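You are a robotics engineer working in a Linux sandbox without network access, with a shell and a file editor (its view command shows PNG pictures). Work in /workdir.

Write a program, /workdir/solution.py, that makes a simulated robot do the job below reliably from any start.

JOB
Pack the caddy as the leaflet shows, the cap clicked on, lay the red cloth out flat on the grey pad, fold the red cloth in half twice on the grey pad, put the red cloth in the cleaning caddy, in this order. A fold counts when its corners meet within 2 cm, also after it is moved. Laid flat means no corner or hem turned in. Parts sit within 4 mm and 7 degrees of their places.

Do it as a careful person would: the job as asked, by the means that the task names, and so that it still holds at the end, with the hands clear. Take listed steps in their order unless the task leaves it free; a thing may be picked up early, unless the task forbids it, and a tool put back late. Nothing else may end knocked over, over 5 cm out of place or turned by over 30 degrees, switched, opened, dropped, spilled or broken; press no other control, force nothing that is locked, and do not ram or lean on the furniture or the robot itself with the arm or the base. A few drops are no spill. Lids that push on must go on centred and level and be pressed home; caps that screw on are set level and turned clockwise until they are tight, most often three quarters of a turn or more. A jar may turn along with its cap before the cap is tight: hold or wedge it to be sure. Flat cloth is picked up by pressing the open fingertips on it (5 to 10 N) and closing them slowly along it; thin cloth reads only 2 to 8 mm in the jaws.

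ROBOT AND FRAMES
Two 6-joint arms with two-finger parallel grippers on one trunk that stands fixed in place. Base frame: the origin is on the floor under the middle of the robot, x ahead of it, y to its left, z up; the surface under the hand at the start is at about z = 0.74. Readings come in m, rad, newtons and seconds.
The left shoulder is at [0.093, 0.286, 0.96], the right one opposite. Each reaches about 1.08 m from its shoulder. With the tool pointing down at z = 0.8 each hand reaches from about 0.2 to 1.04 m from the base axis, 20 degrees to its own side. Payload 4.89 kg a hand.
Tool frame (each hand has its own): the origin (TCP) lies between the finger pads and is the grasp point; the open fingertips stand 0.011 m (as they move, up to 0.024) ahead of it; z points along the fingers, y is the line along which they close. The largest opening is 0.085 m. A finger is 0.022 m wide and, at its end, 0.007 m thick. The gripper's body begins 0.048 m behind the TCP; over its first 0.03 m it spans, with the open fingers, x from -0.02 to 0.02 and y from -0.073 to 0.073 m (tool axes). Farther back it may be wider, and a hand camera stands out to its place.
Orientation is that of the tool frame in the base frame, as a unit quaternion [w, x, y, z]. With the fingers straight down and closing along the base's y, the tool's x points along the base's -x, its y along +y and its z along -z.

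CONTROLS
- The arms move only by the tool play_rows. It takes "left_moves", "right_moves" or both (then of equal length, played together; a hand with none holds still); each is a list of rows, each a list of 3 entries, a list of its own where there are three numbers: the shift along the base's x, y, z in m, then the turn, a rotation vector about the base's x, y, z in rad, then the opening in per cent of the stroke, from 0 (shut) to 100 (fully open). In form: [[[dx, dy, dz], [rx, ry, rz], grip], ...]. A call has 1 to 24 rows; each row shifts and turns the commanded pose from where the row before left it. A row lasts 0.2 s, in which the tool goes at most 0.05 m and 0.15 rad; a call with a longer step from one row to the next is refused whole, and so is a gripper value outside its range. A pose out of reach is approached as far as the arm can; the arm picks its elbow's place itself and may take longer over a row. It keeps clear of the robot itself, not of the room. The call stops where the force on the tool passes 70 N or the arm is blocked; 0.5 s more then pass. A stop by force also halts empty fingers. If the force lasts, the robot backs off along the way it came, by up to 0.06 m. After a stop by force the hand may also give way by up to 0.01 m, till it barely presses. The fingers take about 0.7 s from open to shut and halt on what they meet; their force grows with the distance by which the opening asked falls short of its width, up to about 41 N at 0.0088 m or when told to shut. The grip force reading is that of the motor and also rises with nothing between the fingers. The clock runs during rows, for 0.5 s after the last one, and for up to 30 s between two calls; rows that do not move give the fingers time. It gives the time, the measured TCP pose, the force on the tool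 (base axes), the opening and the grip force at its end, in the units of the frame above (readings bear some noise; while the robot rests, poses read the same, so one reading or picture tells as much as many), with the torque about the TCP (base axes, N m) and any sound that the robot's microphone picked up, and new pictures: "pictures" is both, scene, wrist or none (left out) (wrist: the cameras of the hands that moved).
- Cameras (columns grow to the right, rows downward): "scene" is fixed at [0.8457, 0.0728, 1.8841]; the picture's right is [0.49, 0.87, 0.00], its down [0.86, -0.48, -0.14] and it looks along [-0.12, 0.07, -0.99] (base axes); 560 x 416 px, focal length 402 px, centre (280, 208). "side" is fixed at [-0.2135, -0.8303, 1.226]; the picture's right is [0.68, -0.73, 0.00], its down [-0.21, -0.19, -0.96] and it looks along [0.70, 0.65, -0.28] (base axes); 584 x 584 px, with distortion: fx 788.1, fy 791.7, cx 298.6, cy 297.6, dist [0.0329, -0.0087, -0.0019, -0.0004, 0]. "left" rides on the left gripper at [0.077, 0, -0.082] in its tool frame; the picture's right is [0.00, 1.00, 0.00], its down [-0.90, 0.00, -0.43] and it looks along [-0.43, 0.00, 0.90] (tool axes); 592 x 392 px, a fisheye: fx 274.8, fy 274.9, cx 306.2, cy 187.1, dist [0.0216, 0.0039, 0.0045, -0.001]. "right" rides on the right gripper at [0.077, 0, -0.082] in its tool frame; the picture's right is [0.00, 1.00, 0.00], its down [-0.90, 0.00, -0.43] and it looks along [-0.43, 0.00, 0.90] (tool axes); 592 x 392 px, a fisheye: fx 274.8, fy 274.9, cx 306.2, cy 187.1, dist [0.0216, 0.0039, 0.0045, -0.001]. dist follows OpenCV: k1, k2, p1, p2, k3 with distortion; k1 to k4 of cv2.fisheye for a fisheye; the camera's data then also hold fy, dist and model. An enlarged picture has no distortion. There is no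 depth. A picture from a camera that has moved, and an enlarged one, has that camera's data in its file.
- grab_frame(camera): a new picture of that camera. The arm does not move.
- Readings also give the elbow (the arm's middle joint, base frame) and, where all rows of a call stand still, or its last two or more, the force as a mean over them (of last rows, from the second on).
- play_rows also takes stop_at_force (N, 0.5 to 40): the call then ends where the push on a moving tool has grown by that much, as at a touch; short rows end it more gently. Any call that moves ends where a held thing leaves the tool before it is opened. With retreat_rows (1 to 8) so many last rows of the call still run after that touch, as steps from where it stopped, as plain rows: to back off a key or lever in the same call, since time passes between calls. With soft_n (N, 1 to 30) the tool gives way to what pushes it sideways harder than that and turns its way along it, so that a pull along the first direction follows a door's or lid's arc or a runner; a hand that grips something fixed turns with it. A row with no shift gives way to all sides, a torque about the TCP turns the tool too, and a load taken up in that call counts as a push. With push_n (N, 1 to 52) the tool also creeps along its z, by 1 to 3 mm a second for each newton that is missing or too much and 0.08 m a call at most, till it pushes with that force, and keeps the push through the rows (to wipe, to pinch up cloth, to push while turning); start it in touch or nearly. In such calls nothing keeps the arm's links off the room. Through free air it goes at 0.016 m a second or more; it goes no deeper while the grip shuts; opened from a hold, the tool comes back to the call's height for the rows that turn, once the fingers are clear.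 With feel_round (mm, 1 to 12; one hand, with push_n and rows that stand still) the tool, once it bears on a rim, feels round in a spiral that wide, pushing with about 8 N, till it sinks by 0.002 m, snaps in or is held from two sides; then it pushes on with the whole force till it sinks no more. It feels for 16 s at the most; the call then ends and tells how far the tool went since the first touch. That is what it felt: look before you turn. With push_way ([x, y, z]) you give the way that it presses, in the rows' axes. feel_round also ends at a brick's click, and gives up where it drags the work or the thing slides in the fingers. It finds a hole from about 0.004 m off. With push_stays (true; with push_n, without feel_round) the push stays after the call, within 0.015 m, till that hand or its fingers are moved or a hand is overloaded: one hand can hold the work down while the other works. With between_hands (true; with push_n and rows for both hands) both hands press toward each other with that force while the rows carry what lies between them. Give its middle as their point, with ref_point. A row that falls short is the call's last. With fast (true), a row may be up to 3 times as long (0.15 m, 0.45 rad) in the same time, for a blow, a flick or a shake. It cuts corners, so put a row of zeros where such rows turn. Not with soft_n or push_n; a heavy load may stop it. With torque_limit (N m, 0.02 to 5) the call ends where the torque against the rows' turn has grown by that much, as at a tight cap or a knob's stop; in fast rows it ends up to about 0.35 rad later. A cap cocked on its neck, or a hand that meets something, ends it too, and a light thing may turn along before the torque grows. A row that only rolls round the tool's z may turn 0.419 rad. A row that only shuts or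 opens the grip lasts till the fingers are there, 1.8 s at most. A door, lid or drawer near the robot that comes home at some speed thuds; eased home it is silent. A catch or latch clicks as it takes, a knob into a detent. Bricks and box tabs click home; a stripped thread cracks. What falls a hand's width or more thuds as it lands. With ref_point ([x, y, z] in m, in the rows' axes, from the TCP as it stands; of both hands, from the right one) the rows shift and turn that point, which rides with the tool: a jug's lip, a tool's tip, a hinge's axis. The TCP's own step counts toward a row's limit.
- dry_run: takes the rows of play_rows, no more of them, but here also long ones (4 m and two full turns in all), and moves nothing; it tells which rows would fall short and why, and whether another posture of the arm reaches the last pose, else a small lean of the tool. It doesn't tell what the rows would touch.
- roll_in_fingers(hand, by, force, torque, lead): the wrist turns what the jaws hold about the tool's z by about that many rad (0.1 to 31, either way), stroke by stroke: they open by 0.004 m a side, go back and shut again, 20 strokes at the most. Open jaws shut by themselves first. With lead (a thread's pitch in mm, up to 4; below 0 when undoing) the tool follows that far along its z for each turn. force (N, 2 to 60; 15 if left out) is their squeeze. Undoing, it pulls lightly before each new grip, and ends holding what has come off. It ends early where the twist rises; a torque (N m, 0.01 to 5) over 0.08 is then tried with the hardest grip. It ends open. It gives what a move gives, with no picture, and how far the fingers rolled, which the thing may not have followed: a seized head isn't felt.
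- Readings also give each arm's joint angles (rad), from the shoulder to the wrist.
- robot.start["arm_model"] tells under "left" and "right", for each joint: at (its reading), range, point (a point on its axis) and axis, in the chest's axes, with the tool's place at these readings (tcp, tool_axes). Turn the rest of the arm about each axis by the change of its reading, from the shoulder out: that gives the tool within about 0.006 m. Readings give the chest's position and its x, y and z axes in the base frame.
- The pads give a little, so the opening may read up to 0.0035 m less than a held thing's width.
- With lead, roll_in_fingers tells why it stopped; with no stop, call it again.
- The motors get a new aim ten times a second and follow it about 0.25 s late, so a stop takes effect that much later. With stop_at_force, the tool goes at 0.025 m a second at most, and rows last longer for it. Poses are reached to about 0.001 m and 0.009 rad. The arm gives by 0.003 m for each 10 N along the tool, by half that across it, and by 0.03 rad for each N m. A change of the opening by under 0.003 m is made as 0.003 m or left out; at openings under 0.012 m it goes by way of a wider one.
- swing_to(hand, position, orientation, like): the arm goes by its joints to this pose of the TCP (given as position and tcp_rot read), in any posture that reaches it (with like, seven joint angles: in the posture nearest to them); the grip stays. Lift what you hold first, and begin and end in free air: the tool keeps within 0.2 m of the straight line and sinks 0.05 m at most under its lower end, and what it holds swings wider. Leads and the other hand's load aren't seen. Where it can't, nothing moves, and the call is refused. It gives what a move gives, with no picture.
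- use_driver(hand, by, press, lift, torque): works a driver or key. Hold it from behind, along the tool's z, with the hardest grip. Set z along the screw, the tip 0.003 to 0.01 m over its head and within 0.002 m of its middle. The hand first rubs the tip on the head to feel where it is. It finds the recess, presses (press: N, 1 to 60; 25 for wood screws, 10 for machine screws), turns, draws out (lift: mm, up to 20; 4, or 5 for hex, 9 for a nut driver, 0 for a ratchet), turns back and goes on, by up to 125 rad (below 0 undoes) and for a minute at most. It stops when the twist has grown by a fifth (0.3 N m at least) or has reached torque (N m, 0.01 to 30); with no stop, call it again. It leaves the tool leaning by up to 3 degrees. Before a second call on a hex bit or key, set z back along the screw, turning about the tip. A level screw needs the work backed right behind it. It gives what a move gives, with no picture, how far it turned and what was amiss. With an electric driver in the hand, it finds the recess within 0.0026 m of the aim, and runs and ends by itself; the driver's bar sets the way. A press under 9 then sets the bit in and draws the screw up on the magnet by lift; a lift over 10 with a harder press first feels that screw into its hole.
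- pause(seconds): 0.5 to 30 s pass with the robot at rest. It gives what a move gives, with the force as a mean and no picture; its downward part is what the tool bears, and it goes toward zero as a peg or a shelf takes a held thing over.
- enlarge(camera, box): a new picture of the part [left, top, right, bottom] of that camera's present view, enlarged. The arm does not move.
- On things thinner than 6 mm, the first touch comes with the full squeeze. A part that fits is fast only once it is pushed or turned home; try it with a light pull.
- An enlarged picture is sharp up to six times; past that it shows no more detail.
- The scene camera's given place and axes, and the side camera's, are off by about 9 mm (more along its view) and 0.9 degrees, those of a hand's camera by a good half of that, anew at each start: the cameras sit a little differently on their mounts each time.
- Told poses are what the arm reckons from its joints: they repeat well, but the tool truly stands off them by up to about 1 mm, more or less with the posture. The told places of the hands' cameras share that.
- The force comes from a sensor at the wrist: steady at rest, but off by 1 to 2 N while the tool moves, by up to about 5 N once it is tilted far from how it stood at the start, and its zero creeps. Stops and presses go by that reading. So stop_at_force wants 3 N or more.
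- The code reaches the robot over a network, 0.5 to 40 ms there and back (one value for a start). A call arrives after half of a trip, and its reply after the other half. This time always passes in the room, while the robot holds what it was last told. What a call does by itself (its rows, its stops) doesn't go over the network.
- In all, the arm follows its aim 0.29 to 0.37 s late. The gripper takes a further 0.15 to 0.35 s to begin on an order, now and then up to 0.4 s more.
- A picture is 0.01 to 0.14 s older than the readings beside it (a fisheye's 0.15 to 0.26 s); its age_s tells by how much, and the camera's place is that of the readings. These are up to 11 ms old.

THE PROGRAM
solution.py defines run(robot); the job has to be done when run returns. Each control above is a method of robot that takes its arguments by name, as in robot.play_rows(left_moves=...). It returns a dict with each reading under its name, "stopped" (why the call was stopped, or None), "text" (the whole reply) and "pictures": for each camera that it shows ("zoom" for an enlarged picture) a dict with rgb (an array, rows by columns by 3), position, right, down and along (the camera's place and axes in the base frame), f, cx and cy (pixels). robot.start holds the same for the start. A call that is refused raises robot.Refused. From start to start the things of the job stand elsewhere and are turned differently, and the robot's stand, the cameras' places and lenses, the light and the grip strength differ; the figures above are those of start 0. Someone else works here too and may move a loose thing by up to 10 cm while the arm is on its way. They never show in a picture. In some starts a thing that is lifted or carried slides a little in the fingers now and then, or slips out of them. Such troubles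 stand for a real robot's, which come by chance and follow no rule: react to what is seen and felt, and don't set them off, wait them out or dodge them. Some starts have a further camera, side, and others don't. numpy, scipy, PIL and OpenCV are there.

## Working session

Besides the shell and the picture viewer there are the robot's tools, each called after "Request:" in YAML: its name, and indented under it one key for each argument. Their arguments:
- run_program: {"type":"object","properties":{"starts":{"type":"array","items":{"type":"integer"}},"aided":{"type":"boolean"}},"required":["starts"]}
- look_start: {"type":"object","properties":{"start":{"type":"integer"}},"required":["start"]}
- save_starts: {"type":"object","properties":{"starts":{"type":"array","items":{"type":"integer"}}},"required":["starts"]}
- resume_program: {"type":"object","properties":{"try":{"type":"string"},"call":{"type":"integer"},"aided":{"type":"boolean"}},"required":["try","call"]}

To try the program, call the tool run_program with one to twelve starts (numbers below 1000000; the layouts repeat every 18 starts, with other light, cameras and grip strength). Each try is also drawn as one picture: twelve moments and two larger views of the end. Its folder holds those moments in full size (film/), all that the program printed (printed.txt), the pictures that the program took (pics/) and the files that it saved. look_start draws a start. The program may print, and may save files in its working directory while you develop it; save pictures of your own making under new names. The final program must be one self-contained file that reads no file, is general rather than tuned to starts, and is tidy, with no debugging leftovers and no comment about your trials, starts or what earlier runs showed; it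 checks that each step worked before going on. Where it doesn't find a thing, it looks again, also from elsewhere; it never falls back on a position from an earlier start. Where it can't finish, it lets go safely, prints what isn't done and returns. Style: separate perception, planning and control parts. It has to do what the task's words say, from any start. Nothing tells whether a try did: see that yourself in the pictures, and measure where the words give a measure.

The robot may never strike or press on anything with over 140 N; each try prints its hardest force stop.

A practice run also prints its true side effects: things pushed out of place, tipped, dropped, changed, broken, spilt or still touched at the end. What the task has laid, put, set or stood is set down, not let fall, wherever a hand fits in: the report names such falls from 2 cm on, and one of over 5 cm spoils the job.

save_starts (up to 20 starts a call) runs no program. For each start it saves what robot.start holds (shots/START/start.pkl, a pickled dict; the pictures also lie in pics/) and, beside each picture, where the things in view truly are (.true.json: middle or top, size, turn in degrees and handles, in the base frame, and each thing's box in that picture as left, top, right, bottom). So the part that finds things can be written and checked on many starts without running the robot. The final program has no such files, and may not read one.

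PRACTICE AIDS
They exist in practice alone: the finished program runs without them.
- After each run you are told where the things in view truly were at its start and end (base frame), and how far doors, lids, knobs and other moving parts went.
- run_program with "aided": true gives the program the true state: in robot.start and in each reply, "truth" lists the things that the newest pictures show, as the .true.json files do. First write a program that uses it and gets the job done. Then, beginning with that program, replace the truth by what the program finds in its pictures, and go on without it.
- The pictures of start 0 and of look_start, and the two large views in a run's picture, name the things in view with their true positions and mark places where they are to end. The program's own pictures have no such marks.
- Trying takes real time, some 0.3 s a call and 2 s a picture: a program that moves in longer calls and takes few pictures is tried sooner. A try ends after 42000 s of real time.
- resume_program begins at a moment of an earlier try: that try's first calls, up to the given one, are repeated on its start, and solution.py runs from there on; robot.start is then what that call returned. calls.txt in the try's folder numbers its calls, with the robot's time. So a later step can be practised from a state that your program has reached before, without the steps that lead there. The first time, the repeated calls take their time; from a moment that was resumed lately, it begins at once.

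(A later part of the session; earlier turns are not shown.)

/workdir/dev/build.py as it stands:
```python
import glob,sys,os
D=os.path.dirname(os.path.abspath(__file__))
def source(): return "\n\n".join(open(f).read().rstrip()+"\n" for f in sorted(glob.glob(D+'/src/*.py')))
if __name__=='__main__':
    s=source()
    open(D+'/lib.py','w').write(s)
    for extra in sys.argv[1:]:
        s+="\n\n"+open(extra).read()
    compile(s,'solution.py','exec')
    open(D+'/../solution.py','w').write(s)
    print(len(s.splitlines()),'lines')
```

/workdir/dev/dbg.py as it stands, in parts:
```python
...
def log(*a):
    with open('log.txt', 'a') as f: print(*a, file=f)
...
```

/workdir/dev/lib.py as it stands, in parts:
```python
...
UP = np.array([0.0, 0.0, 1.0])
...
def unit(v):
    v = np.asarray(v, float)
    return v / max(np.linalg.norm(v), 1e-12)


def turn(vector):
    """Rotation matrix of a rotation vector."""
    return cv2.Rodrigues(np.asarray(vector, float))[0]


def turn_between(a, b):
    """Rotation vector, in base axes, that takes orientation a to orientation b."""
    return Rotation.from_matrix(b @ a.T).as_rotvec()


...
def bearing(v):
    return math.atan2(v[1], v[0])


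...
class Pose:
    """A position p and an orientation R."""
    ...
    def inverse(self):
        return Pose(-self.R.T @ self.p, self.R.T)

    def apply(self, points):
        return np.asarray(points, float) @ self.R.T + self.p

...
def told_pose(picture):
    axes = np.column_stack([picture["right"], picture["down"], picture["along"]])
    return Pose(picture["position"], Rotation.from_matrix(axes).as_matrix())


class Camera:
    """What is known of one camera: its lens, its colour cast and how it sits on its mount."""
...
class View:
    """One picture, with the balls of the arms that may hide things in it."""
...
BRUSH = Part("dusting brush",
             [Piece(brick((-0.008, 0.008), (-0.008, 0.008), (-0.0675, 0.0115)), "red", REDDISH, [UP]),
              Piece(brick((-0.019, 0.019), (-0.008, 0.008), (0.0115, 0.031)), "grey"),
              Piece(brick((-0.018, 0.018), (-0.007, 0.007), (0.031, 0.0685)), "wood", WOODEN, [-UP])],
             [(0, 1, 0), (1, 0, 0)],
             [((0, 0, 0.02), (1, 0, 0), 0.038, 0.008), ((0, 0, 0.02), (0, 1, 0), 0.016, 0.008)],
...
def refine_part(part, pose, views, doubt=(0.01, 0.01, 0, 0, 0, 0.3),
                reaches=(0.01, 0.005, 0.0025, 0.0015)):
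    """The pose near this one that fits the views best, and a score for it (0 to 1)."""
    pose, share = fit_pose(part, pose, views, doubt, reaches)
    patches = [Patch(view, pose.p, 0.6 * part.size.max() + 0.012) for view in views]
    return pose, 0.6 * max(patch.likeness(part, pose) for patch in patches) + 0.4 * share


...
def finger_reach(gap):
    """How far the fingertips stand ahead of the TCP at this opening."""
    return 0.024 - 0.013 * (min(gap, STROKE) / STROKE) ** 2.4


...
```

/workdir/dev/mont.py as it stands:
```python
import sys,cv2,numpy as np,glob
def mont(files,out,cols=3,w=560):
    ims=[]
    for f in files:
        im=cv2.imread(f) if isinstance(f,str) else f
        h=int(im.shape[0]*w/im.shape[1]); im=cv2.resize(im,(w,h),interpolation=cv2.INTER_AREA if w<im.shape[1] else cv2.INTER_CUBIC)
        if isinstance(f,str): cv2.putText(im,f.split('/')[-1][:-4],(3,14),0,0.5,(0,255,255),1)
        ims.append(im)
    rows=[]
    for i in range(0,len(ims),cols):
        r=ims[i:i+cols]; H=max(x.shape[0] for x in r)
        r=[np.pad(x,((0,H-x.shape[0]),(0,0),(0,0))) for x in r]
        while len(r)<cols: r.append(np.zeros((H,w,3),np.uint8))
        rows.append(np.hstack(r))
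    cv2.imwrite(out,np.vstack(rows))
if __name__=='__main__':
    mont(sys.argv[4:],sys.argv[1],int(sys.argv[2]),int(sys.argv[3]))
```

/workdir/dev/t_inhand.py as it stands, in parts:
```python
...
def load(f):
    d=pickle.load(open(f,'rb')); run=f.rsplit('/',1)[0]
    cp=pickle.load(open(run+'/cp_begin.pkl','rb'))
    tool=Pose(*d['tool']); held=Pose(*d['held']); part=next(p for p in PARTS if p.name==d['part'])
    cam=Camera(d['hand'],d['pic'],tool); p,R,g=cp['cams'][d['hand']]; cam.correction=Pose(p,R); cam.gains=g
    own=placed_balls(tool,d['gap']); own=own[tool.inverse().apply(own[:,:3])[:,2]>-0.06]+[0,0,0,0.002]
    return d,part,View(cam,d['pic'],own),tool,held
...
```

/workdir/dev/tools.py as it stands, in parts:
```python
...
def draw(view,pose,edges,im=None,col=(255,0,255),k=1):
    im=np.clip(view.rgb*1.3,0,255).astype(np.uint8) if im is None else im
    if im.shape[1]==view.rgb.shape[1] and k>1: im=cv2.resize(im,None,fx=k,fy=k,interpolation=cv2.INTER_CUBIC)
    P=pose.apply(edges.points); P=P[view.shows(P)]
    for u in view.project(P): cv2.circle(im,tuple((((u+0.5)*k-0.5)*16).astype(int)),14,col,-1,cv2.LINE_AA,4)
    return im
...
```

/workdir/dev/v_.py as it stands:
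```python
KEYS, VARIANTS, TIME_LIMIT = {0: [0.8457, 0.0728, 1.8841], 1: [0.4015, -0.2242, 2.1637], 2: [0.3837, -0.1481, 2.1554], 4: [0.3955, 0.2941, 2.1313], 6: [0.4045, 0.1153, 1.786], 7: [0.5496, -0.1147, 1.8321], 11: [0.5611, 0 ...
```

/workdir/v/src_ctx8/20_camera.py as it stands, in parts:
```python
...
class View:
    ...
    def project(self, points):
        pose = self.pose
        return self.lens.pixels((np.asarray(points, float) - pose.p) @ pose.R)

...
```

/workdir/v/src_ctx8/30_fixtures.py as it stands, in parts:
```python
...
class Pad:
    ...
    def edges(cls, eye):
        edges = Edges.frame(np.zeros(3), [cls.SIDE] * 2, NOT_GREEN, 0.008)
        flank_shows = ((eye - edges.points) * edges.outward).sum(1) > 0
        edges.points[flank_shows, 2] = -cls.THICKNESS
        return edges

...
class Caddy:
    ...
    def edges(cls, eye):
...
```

View /workdir/v/a.png

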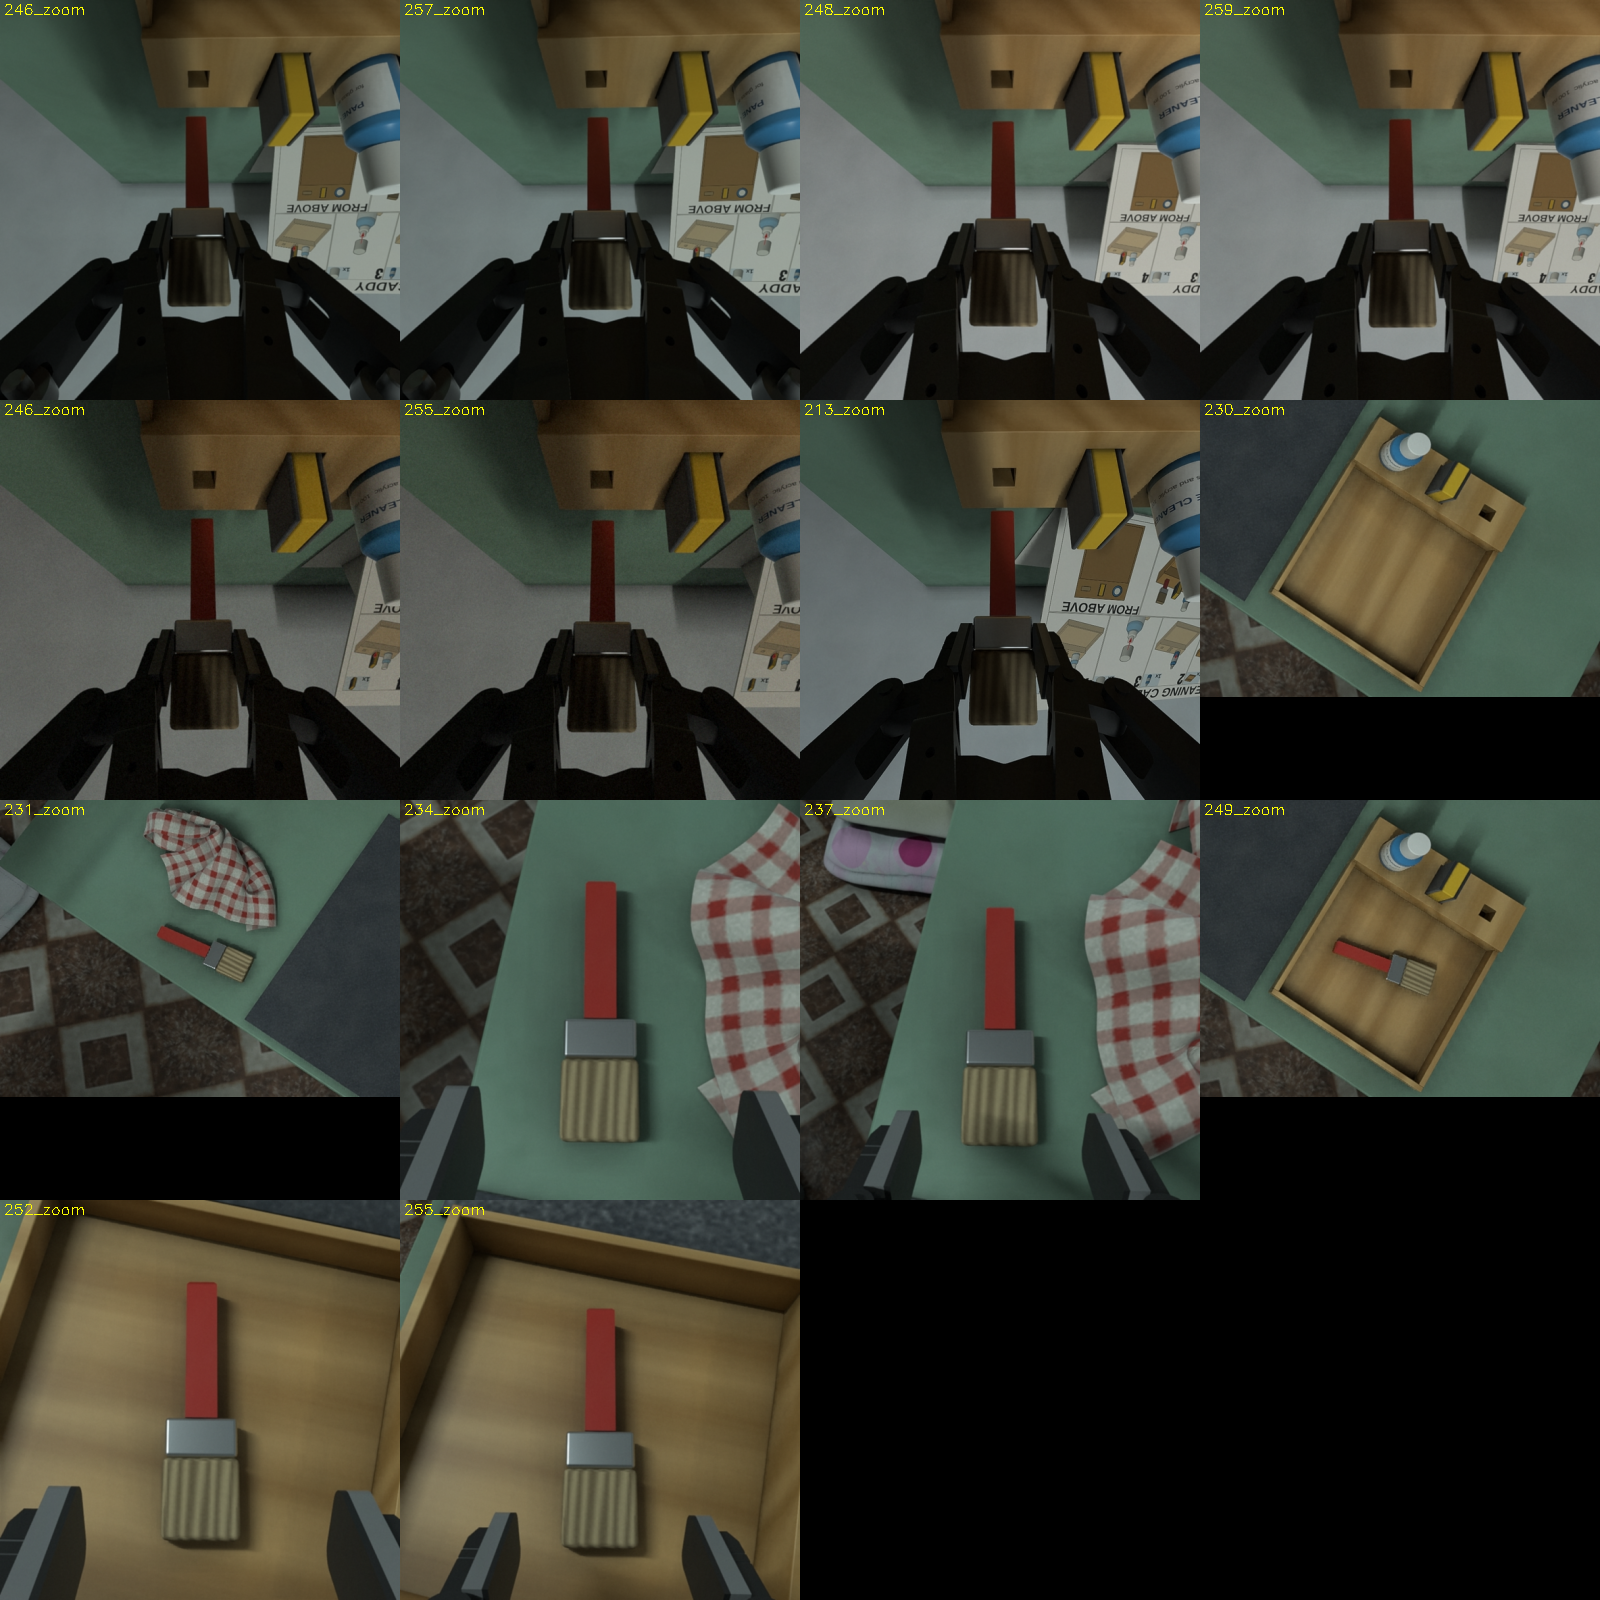

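```bash
cd /workdir/dev; cat tools.py | head -40; cat > t_brush.py <<'EOF'
import sys,glob,json,re,pickle
from lib import *
np.set_printoptions(precision=1,suppress=True,linewidth=170)
def pic(f):
    d=json.load(open(f[:-4]+'.json')); d['rgb']=cv2.imread(f)[...,::-1].copy(); return d
for run in sorted(glob.glob('/workdir/runs/030_start*')):
    cp=pickle.load(open(run+'/cp_begin.pkl','rb')); L=open(run+'/log.txt').read().split('CHECKPOINT eraser')[1].split('CHECKPOINT brush')[0].split('\n')
    n=int(run.split('start')[1]); st=pickle.load(open(f'/workdir/shots/{n}/start.pkl','rb'))
    tools=[np.array(re.search(r'r \[([^]]*)\]',L[i-1]).group(1).split(),float) for i,l in enumerate(L) if l.startswith('  caddy ') and 'anew' not in l and 'gap 3' in L[i-1]]
    for f in sorted(glob.glob(run+'/pics/*_zoom.png')):
        d=json.load(open(f[:-4]+'.json'))
        if not 285<d['f']<320 or d['along'][0]<0.9 or abs(d['position'][2]-0.91)>0.02 or not tools: continue
        tp=min(tools,key=lambda t:abs(np.linalg.norm(t-d['position'])-0.1125)+abs(t[1]-d['position'][1]))
        if abs(np.linalg.norm(tp-d['position'])-0.1125)>0.002: continue
        cam=Camera('right',st['pictures']['right']); p,R,g=cp['cams']['right']; cam.gains=g
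        a=np.array(d['position'])-tp; y=np.array(d['right']); y=unit(y-unit(a)*(y@unit(a))); u=unit(a); w=np.cross(u,y)
        a0=unit([0.077,0,-0.082]); Rt=np.column_stack([u,y,w])@np.column_stack([a0,[0,1,0],np.cross(a0,[0,1,0])]).T
        tool=Pose(tp,Rt); w_,x_,y_,z_=st['right_tcp_rot']; t0=Pose(st['right_position'],Rotation.from_quat([x_,y_,z_,w_]).as_matrix())
        mount=t0.inverse()@told_pose(st['pictures']['right']); P_=pic(f); z=told_pose(P_); base=tool@mount
        cam.correction=Pose(p,R)
        view=View(cam,P_)
        grip=tool.apply([0,0,finger_reach(0.038)+0.001]); nom=Pose(grip-0.02*UP,turn(UP*(bearing(y))))
        out=[]
        for a in (0,0.08,-0.08):
            s=Pose(grip)@Pose(np.zeros(3),turn(a*y))@Pose(-grip)@nom
            pose,score=refine_part(BRUSH,s,[view],(0.004,0.001,0.008,0.02,0.12,0.02),(0.008,0.004,0.002,0.001))
            out.append('tip %s grip %s piv %.1f s%.2f'%(1000*(pose.apply([0,0,-0.0675])-nom.apply([0,0,-0.0675])),1000*(pose.apply([0,0,0.02])-grip),math.degrees(turn_between(nom.R,pose.R)@y),score))
        print(run[-7:],f[-12:-9],*out,sep=' | ')
EOF
python3 build.py dbg.py v_.py; python3 t_brush.py; grep -A60 "CHECKPOINT eraser" ../runs/030_start*/log.txt | grep -E "lowered|  down" | cut -c12-70
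```

```text
import sys,pickle,json,glob; sys.path.insert(0,'/workdir/dev')
from lib import *
from mont import mont
np.set_printoptions(precision=4, suppress=True, linewidth=150)
def loadpic(p):
    p=p[:-4] if p.endswith('.png') else p
    d=json.load(open(p+'.json')); d['rgb']=cv2.imread(p+'.png')[...,::-1].copy(); return d
def pic(r): return next(iter(r['pictures'].values()))
def DD(s): return pickle.load(open(f'/workdir/runs/008_start{s}/D.pkl','rb'))
def truth(reading, name, key='centre'):
    for t in reading.get('truth', []):
        if t['name'] == name and key in t: return t
def show(ims,cols=3,w=560,out='/workdir/v/a.png'): mont([np.ascontiguousarray(i[...,::-1]) if i.ndim==3 else cv2.cvtColor(i,cv2.COLOR_GRAY2BGR) for i in ims],out,cols,w)
class FakeRig:
    def __init__(s,start):
        s.arms={h:ArmModel(start['arm_model'][h],np.array(start['chest position'])) for h in HANDS}
        s.cams={n:Camera(n,p,s.pose(start,n) if n in HANDS else None) for n,p in start['pictures'].items()}
    def pose(s,r,h):
        w,x,y,z=r[h+'_tcp_rot']; return Pose(r[h+'_position'],Rotation.from_quat([x,y,z,w]).as_matrix())
    def view(s,cam,r,gap=0.085):
        p=pic(r) if 'pictures' in r else r
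        if cam in HANDS:
            tool=told_pose(p)@s.cams[cam].mount.inverse(); b=hand_balls(gap); b=b[b[:,0]<0.05]
            return View(s.cams[cam],p,np.column_stack([tool.apply(b[:,:3]),b[:,3]+0.002]))
        return View(s.cams[cam],p)
def draw(view,pose,edges,im=None,col=(255,0,255),k=1):
    im=np.clip(view.rgb*1.3,0,255).astype(np.uint8) if im is None else im
    if im.shape[1]==view.rgb.shape[1] and k>1: im=cv2.resize(im,None,fx=k,fy=k,interpolation=cv2.INTER_CUBIC)
    P=pose.apply(edges.points); P=P[view.shows(P)]
    for u in view.project(P): cv2.circle(im,tuple((((u+0.5)*k-0.5)*16).astype(int)),14,col,-1,cv2.LINE_AA,4)
    return im
def calib(s):
    D=DD(s); R=FakeRig(D['start'])
    views=[R.view(h,D[h+k]) for h in HANDS for k in '01234' if h+k in D]
    pad=Pad.spot(R.view('right',D['right3']))
    p,sh=calibrate(pad,views,0.05)
    sc=R.view('scene',D['scene']); aim_camera(sc,Pad.spot(sc).p,p.p)
    p,sh2=calibrate(p,[R.view('scene',D['scene_pad'])],1e-5)
    return D,R,p,sh+sh2,views,pad
2937 lines
_start0 | 215 | tip [ 5.4 -0.3 -1.6] grip [ 0.3 -0.2 -1.7] piv -3.4 s0.56 | tip [ 5.4 -0.2 -1.6] grip [ 0.3 -0.2 -1.7] piv -3.3 s0.55 | tip [ 5.6 -0.3 -1.6] grip [ 0.3 -0.2 -1.7] piv -3.4 s0.55
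_start1 | 230 | tip [4.1 1.5 0. ] grip [-1.9  0.9 -0.2] piv -3.9 s0.64 | tip [4.  1.5 0. ] grip [-1.9  0.9 -0.2] piv -3.9 s0.64 | tip [4.1 1.4 0. ] grip [-1.8  0.9 -0.2] piv -3.9 s0.64
start11 | 263 | tip [ 4.3 -0.5  1.4] grip [-0.9 -0.1  1.2] piv -3.4 s0.54 | tip [ 4.2 -0.5  1.4] grip [-0.9 -0.1  1.2] piv -3.4 s0.53 | tip [ 4.4 -0.4  1.4] grip [-0.9 -0.1  1.2] piv -3.5 s0.53
start12 | 248 | tip [13.2  1.5  2.2] grip [-2.3  0.7  0.8] piv -10.2 s0.51 | tip [13.1  1.5  2.1] grip [-2.3  0.7  0.8] piv -10.2 s0.51 | tip [13.2  1.5  2.2] grip [-2.3  0.7  0.8] piv -10.2 s0.52
start12 | 259 | tip [9.2 0.4 2.8] grip [0.4 1.5 2.4] piv -5.8 s0.59 | tip [9.2 0.4 2.8] grip [0.4 1.5 2.4] piv -5.8 s0.60 | tip [9.3 0.4 2.8] grip [0.4 1.5 2.4] piv -5.8 s0.60
start14 | 213 | tip [ 4.4  0.8 -0.5] grip [-0.2  0.7 -0.6] piv -3.0 s0.52 | tip [ 4.4  0.9 -0.5] grip [-0.2  0.7 -0.6] piv -3.0 s0.53 | tip [ 4.5  0.8 -0.5] grip [-0.2  0.7 -0.6] piv -3.1 s0.51
start15 | 217 | tip [ 4.2 -2.5 -0.6] grip [-0.5 -0.5 -0.8] piv -3.1 s0.63 | tip [ 4.2 -2.5 -0.6] grip [-0.5 -0.5 -0.8] piv -3.0 s0.64 | tip [ 4.3 -2.5 -0.6] grip [-0.5 -0.5 -0.8] piv -3.1 s0.64
start16 | 212 | tip [6.5 1.  1.5] grip [1.6 1.1 1.4] piv -3.2 s0.61 | tip [6.4 1.1 1.6] grip [1.6 1.1 1.4] piv -3.2 s0.61 | tip [6.5 1.1 1.5] grip [1.7 1.  1.4] piv -3.2 s0.60
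start17 | 246 | tip [ 9.6 -0.2 -1.6] grip [-0.9  0.  -2.2] piv -6.9 s0.49 | tip [ 9.4 -0.3 -1.5] grip [-0.6  0.  -2.1] piv -6.6 s0.52 | tip [ 9.6 -0.2 -1.5] grip [-0.8  0.  -2.2] piv -6.8 s0.51
start17 | 255 | tip [10.8  0.6 -0.7] grip [-3.1  0.2 -1.8] piv -9.1 s0.49 | tip [10.8  0.6 -0.7] grip [-3.1  0.2 -1.8] piv -9.1 s0.49 | tip [10.9  0.6 -0.7] grip [-3.1  0.2 -1.8] piv -9.1 s0.49
_start2 | 210 | tip [ 3.1 -1.1 -1.8] grip [-1.3 -0.7 -1.9] piv -2.9 s0.53 | tip [ 3.1 -1.1 -1.8] grip [-1.3 -0.7 -1.9] piv -2.9 s0.54 | tip [ 3.2 -1.1 -1.8] grip [-1.4 -0.7 -1.9] piv -3.0 s0.52
_start4 | 212 | tip [ 4.9  0.5 -1. ] grip [ 0.   0.7 -1.1] piv -3.2 s0.57 | tip [ 4.8  0.5 -1. ] grip [ 0.   0.7 -1.1] piv -3.1 s0.57 | tip [ 4.9  0.5 -1. ] grip [ 0.   0.7 -1.1] piv -3.2 s0.57
_start6 | 246 | tip [11.5  1.1  0.8] grip [-3.8  0.7 -0.5] piv -10.0 s0.47 | tip [11.4  1.1  0.8] grip [-3.9  0.7 -0.5] piv -10.1 s0.46 | tip [11.5  1.2  0.8] grip [-3.8  0.7 -0.5] piv -10.0 s0.48
_start6 | 257 | tip [10.   1.6  1.9] grip [-3.8  0.7  0.8] piv -9.0 s0.50 | tip [9.9 1.6 1.9] grip [-3.8  0.7  0.8] piv -9.0 s0.50 | tip [10.   1.6  1.9] grip [-3.8  0.7  0.8] piv -9.1 s0.50
_start7 | 215 | tip [ 5.   0.2 -1.6] grip [-3.  -0.2 -2. ] piv -5.3 s0.50 | tip [ 5.3  0.1 -2.1] grip [-0.9  0.1 -2.3] piv -4.1 s0.50 | tip [ 5.1  0.2 -1.7] grip [-2.8 -0.2 -2. ] piv -5.2 s0.50
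_start0/log.txt-  lowered False 26.1
_start0/log.txt-  down -1.5
_start1/log.txt-  lowered False 26.7
_start1/log.txt-  down -1.4
_start11/log.txt-  lowered False 26.1
_start11/log.txt-  down -2.9
_start12/log.txt-  lowered True 31.1
_start12/log.txt-  down 30.6
_start12/log.txt-  lowered True 30.2
_start12/log.txt-  down 29.6
_start14/log.txt-  lowered False 25.5
_start14/log.txt-  down -1.7
_start15/log.txt-  lowered False 26.4
_start15/log.txt-  down -2.1
_start16/log.txt-  lowered False 25.7
_start16/log.txt-  down -2.0
_start17/log.txt-  lowered True 33.9
_start17/log.txt-  lowered True 32.6
_start17/log.txt-  down 29.7
_start2/log.txt-  lowered False 25.6
_start2/log.txt-  down -0.9
_start4/log.txt-  lowered False 25.8
_start4/log.txt-  down -1.2
_start6/log.txt-  lowered True 32.4
_start6/log.txt-  down 30.7
_start6/log.txt-  lowered True 30.6
_start6/log.txt-  down 26.7
_start7/log.txt-  lowered False 26.2
_start7/log.txt-  down -1.0
```

```bash
cd /workdir/dev; cat >> t_brush.py <<'EOF'
        if (n,f[-12:-9]) in ((14,'213'),(15,'217'),(6,'246')):
            import tools as T
            ims=[]
            for q in (nom,pose):
                im=T.draw(view,q,BRUSH.edges(q.inverse().apply(view.pose.p)),k=3); c=(view.project(q.p)*3).astype(int); ims.append(np.clip(im[c[1]-480:c[1]+520,c[0]-135:c[0]+135].astype(float)*1.5,0,255).astype(np.uint8))
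            cv2.imwrite('/workdir/v/b%d.png'%n,np.hstack(ims)[...,::-1])
EOF
python3 t_brush.py >/dev/null; cd ..; python3 -c "
import cv2,numpy as np
cv2.imwrite('v/a.png',np.hstack([cv2.imread('v/b%d.png'%n) for n in (14,15,6)]))"; grep -o '"name": "dusting brush"[^}]*' shots/0/pics/*scene*.true.json | head -2
```

```text
"name": "dusting brush", "centre": [0.65, 0.346, 0.748], "size": [0.038, 0.016, 0.135], "yaw": 19.0, "tilt": 90, "foot_top_z": [0.74, 0.756], "box": [311, 136, 349, 176]
```

View /workdir/v/a.png

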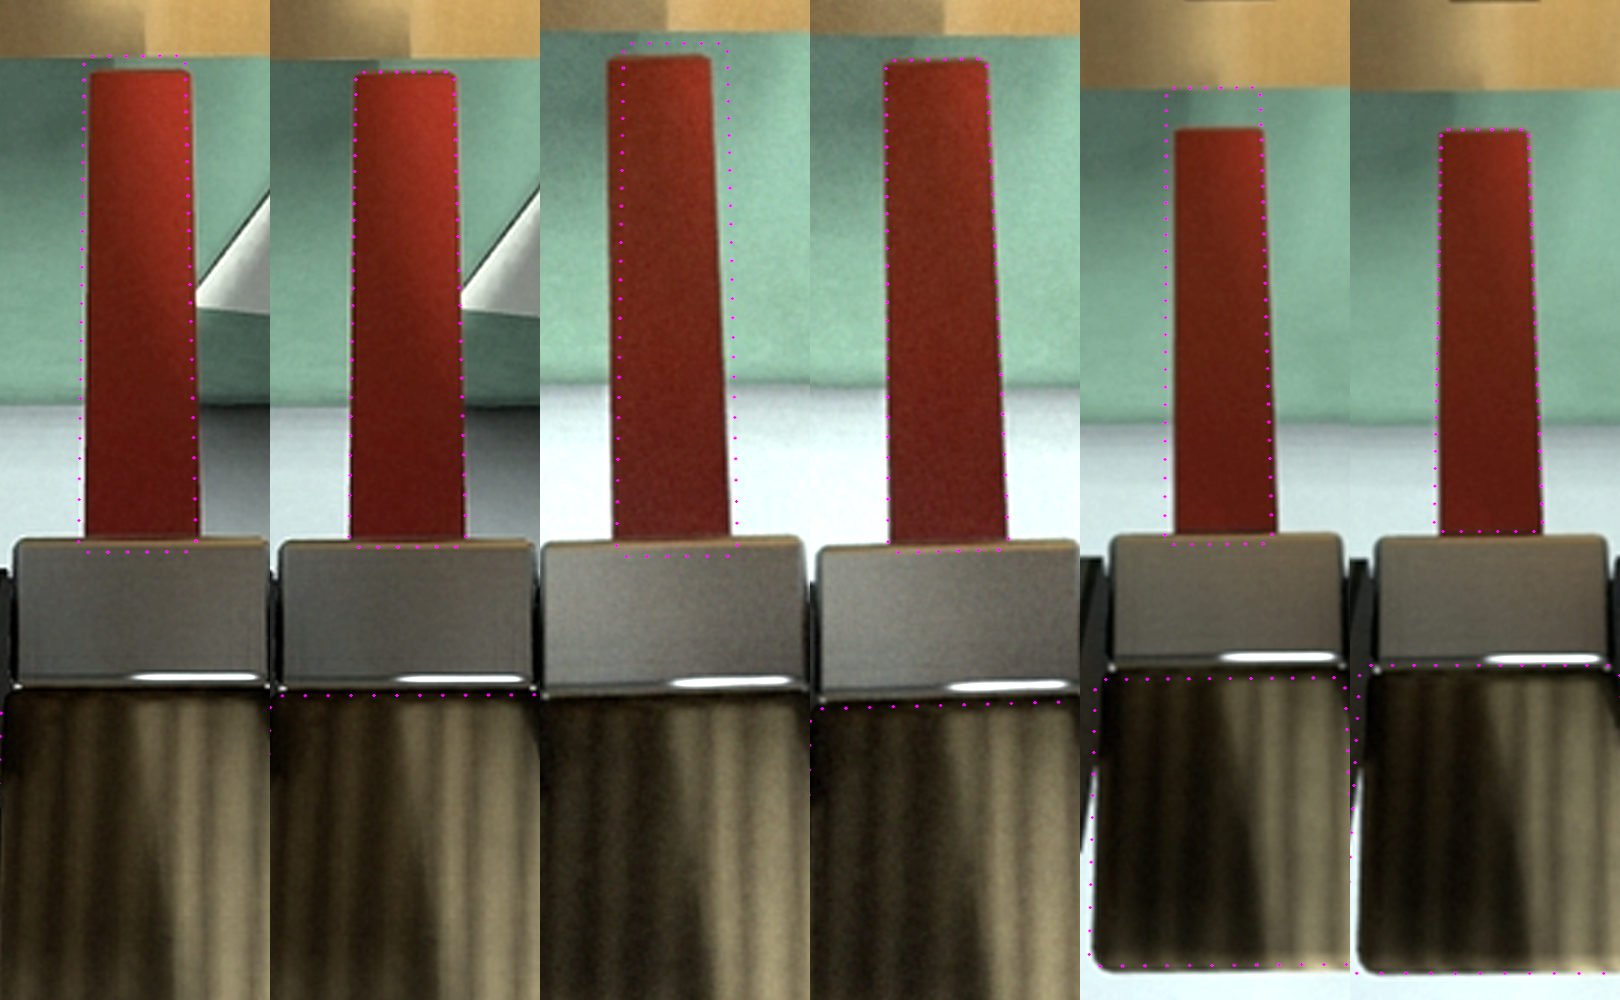

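```bash
cd /workdir; for n in 6 12 17; do grep -A90 "CHECKPOINT eraser" runs/030_start$n/log.txt | grep -E "spot|seated|TROUBLE|check|propped" | head -14 | cut -c1-170; echo; done; for n in 6 12 17; do ls runs/030_start$n/pics | grep png | awk -F_ '$1>258 && $1<300' | tr '\n' ' '; echo; done
```

```text
  spot dusting brush scene 0.8 [0.7098 0.2262 0.7481]
  check dusting brush 0.77 err [1.7 2.8 0.1] tilt 90.0/90
  check dusting brush 0.74 err [1.7 3.2 0.1] tilt 90.0/90
  seated dusting brush [np.float64(0.0), np.float64(0.0), np.float64(0.0)] [0. 0. 0.] 0.0 err [64.1 18.4 36.5] tilt 0.0/112
  seated dusting brush [np.float64(0.0), np.float64(0.0), np.float64(0.0)] [0. 0. 0.] 0.0 err [64.4 18.1 36.1] tilt 0.0/112
  spot dusting brush left 0.0 None
  spot dusting brush left 0.0 None
  spot dusting brush left 0.0 None
  spot dusting brush left 0.0 None
  spot dusting brush right 0.0 None
  spot dusting brush right 0.34 [ 0.9129 -0.4993  0.7481]
  spot dusting brush left 0.0 None
  spot dusting brush left 0.0 None
  spot dusting brush right 0.36 [ 0.8584 -0.4711  0.7541]

  spot dusting brush scene 0.8 [0.6703 0.2216 0.7483]
  check dusting brush 0.82 err [0.3 2.  0.3] tilt 90.0/90
  check dusting brush 0.77 err [0.1 2.2 0.3] tilt 90.0/90
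  seated dusting brush [np.float64(0.33), np.float64(0.29), np.float64(0.2)] [-0.2036 -0.4001 -1.2954] 0.024 err [57.3  4.2 34. ] tilt 1.3/114
  seated dusting brush [np.float64(0.34), np.float64(0.3), np.float64(0.2)] [-0.2075 -0.4628 -1.1862] 0.023 err [57.8  4.1 33.7] tilt 1.2/114
  spot dusting brush left 0.0 None
  spot dusting brush left 0.0 None
  spot dusting brush left 0.0 None
  spot dusting brush left 0.0 None
  spot dusting brush right 0.0 None
  spot dusting brush right 0.0 None
  spot dusting brush left 0.0 None
  spot dusting brush left 0.0 None
  spot dusting brush right 0.0 None

  spot dusting brush scene 0.79 [0.7123 0.2299 0.7479]
  check dusting brush 0.8 err [ 2.3  0.2 -0.1] tilt 90.0/90
  check dusting brush 0.78 err [ 2.1  0.6 -0.1] tilt 90.0/90
  seated dusting brush [np.float64(0.37), np.float64(0.36), np.float64(0.4)] [ 0.0479 -2.6703  5.3612] 0.038 err [46.8 -0.7 36. ] tilt 2.1/118
  seated dusting brush [np.float64(0.35), np.float64(0.43), np.float64(0.41)] [ 0.1849 -2.0065 14.9988] 0.055 err [47.7  0.1 44.9] tilt 2.9/118
  spot dusting brush left 0.0 None
  spot dusting brush left 0.0 None
  spot dusting brush left 0.0 None
  spot dusting brush left 0.0 None
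  spot dusting brush right 0.0 None
  spot dusting brush right 0.0 None
  spot dusting brush left 0.0 None
  spot dusting brush left 0.0 None
  spot dusting brush right 0.0 None

269_zoom.png 270_zoom.png 273_scene.png 274_zoom.png 277_zoom.png 278_zoom.png 282_zoom.png 285_zoom.png 288_zoom.png 292_zoom.png 296_zoom.png 299_zoom.png 
259_zoom.png 271_zoom.png 272_zoom.png 275_scene.png 276_zoom.png 279_zoom.png 280_zoom.png 284_zoom.png 287_zoom.png 290_zoom.png 293_zoom.png 298_zoom.png 
267_zoom.png 268_zoom.png 271_scene.png 272_zoom.png 275_zoom.png 276_zoom.png 280_zoom.png 283_zoom.png 286_zoom.png 290_zoom.png 294_zoom.png 297_zoom.png 
```

```bash
cd /workdir/runs; python3 ../dev/mont.py ../v/a.png 3 500 030_start6/pics/274_zoom.png 030_start12/pics/276_zoom.png 030_start17/pics/272_zoom.png 030_start6/pics/277_zoom.png 030_start12/pics/279_zoom.png 030_start17/pics/275_zoom.png
```

```text
(no output)
```

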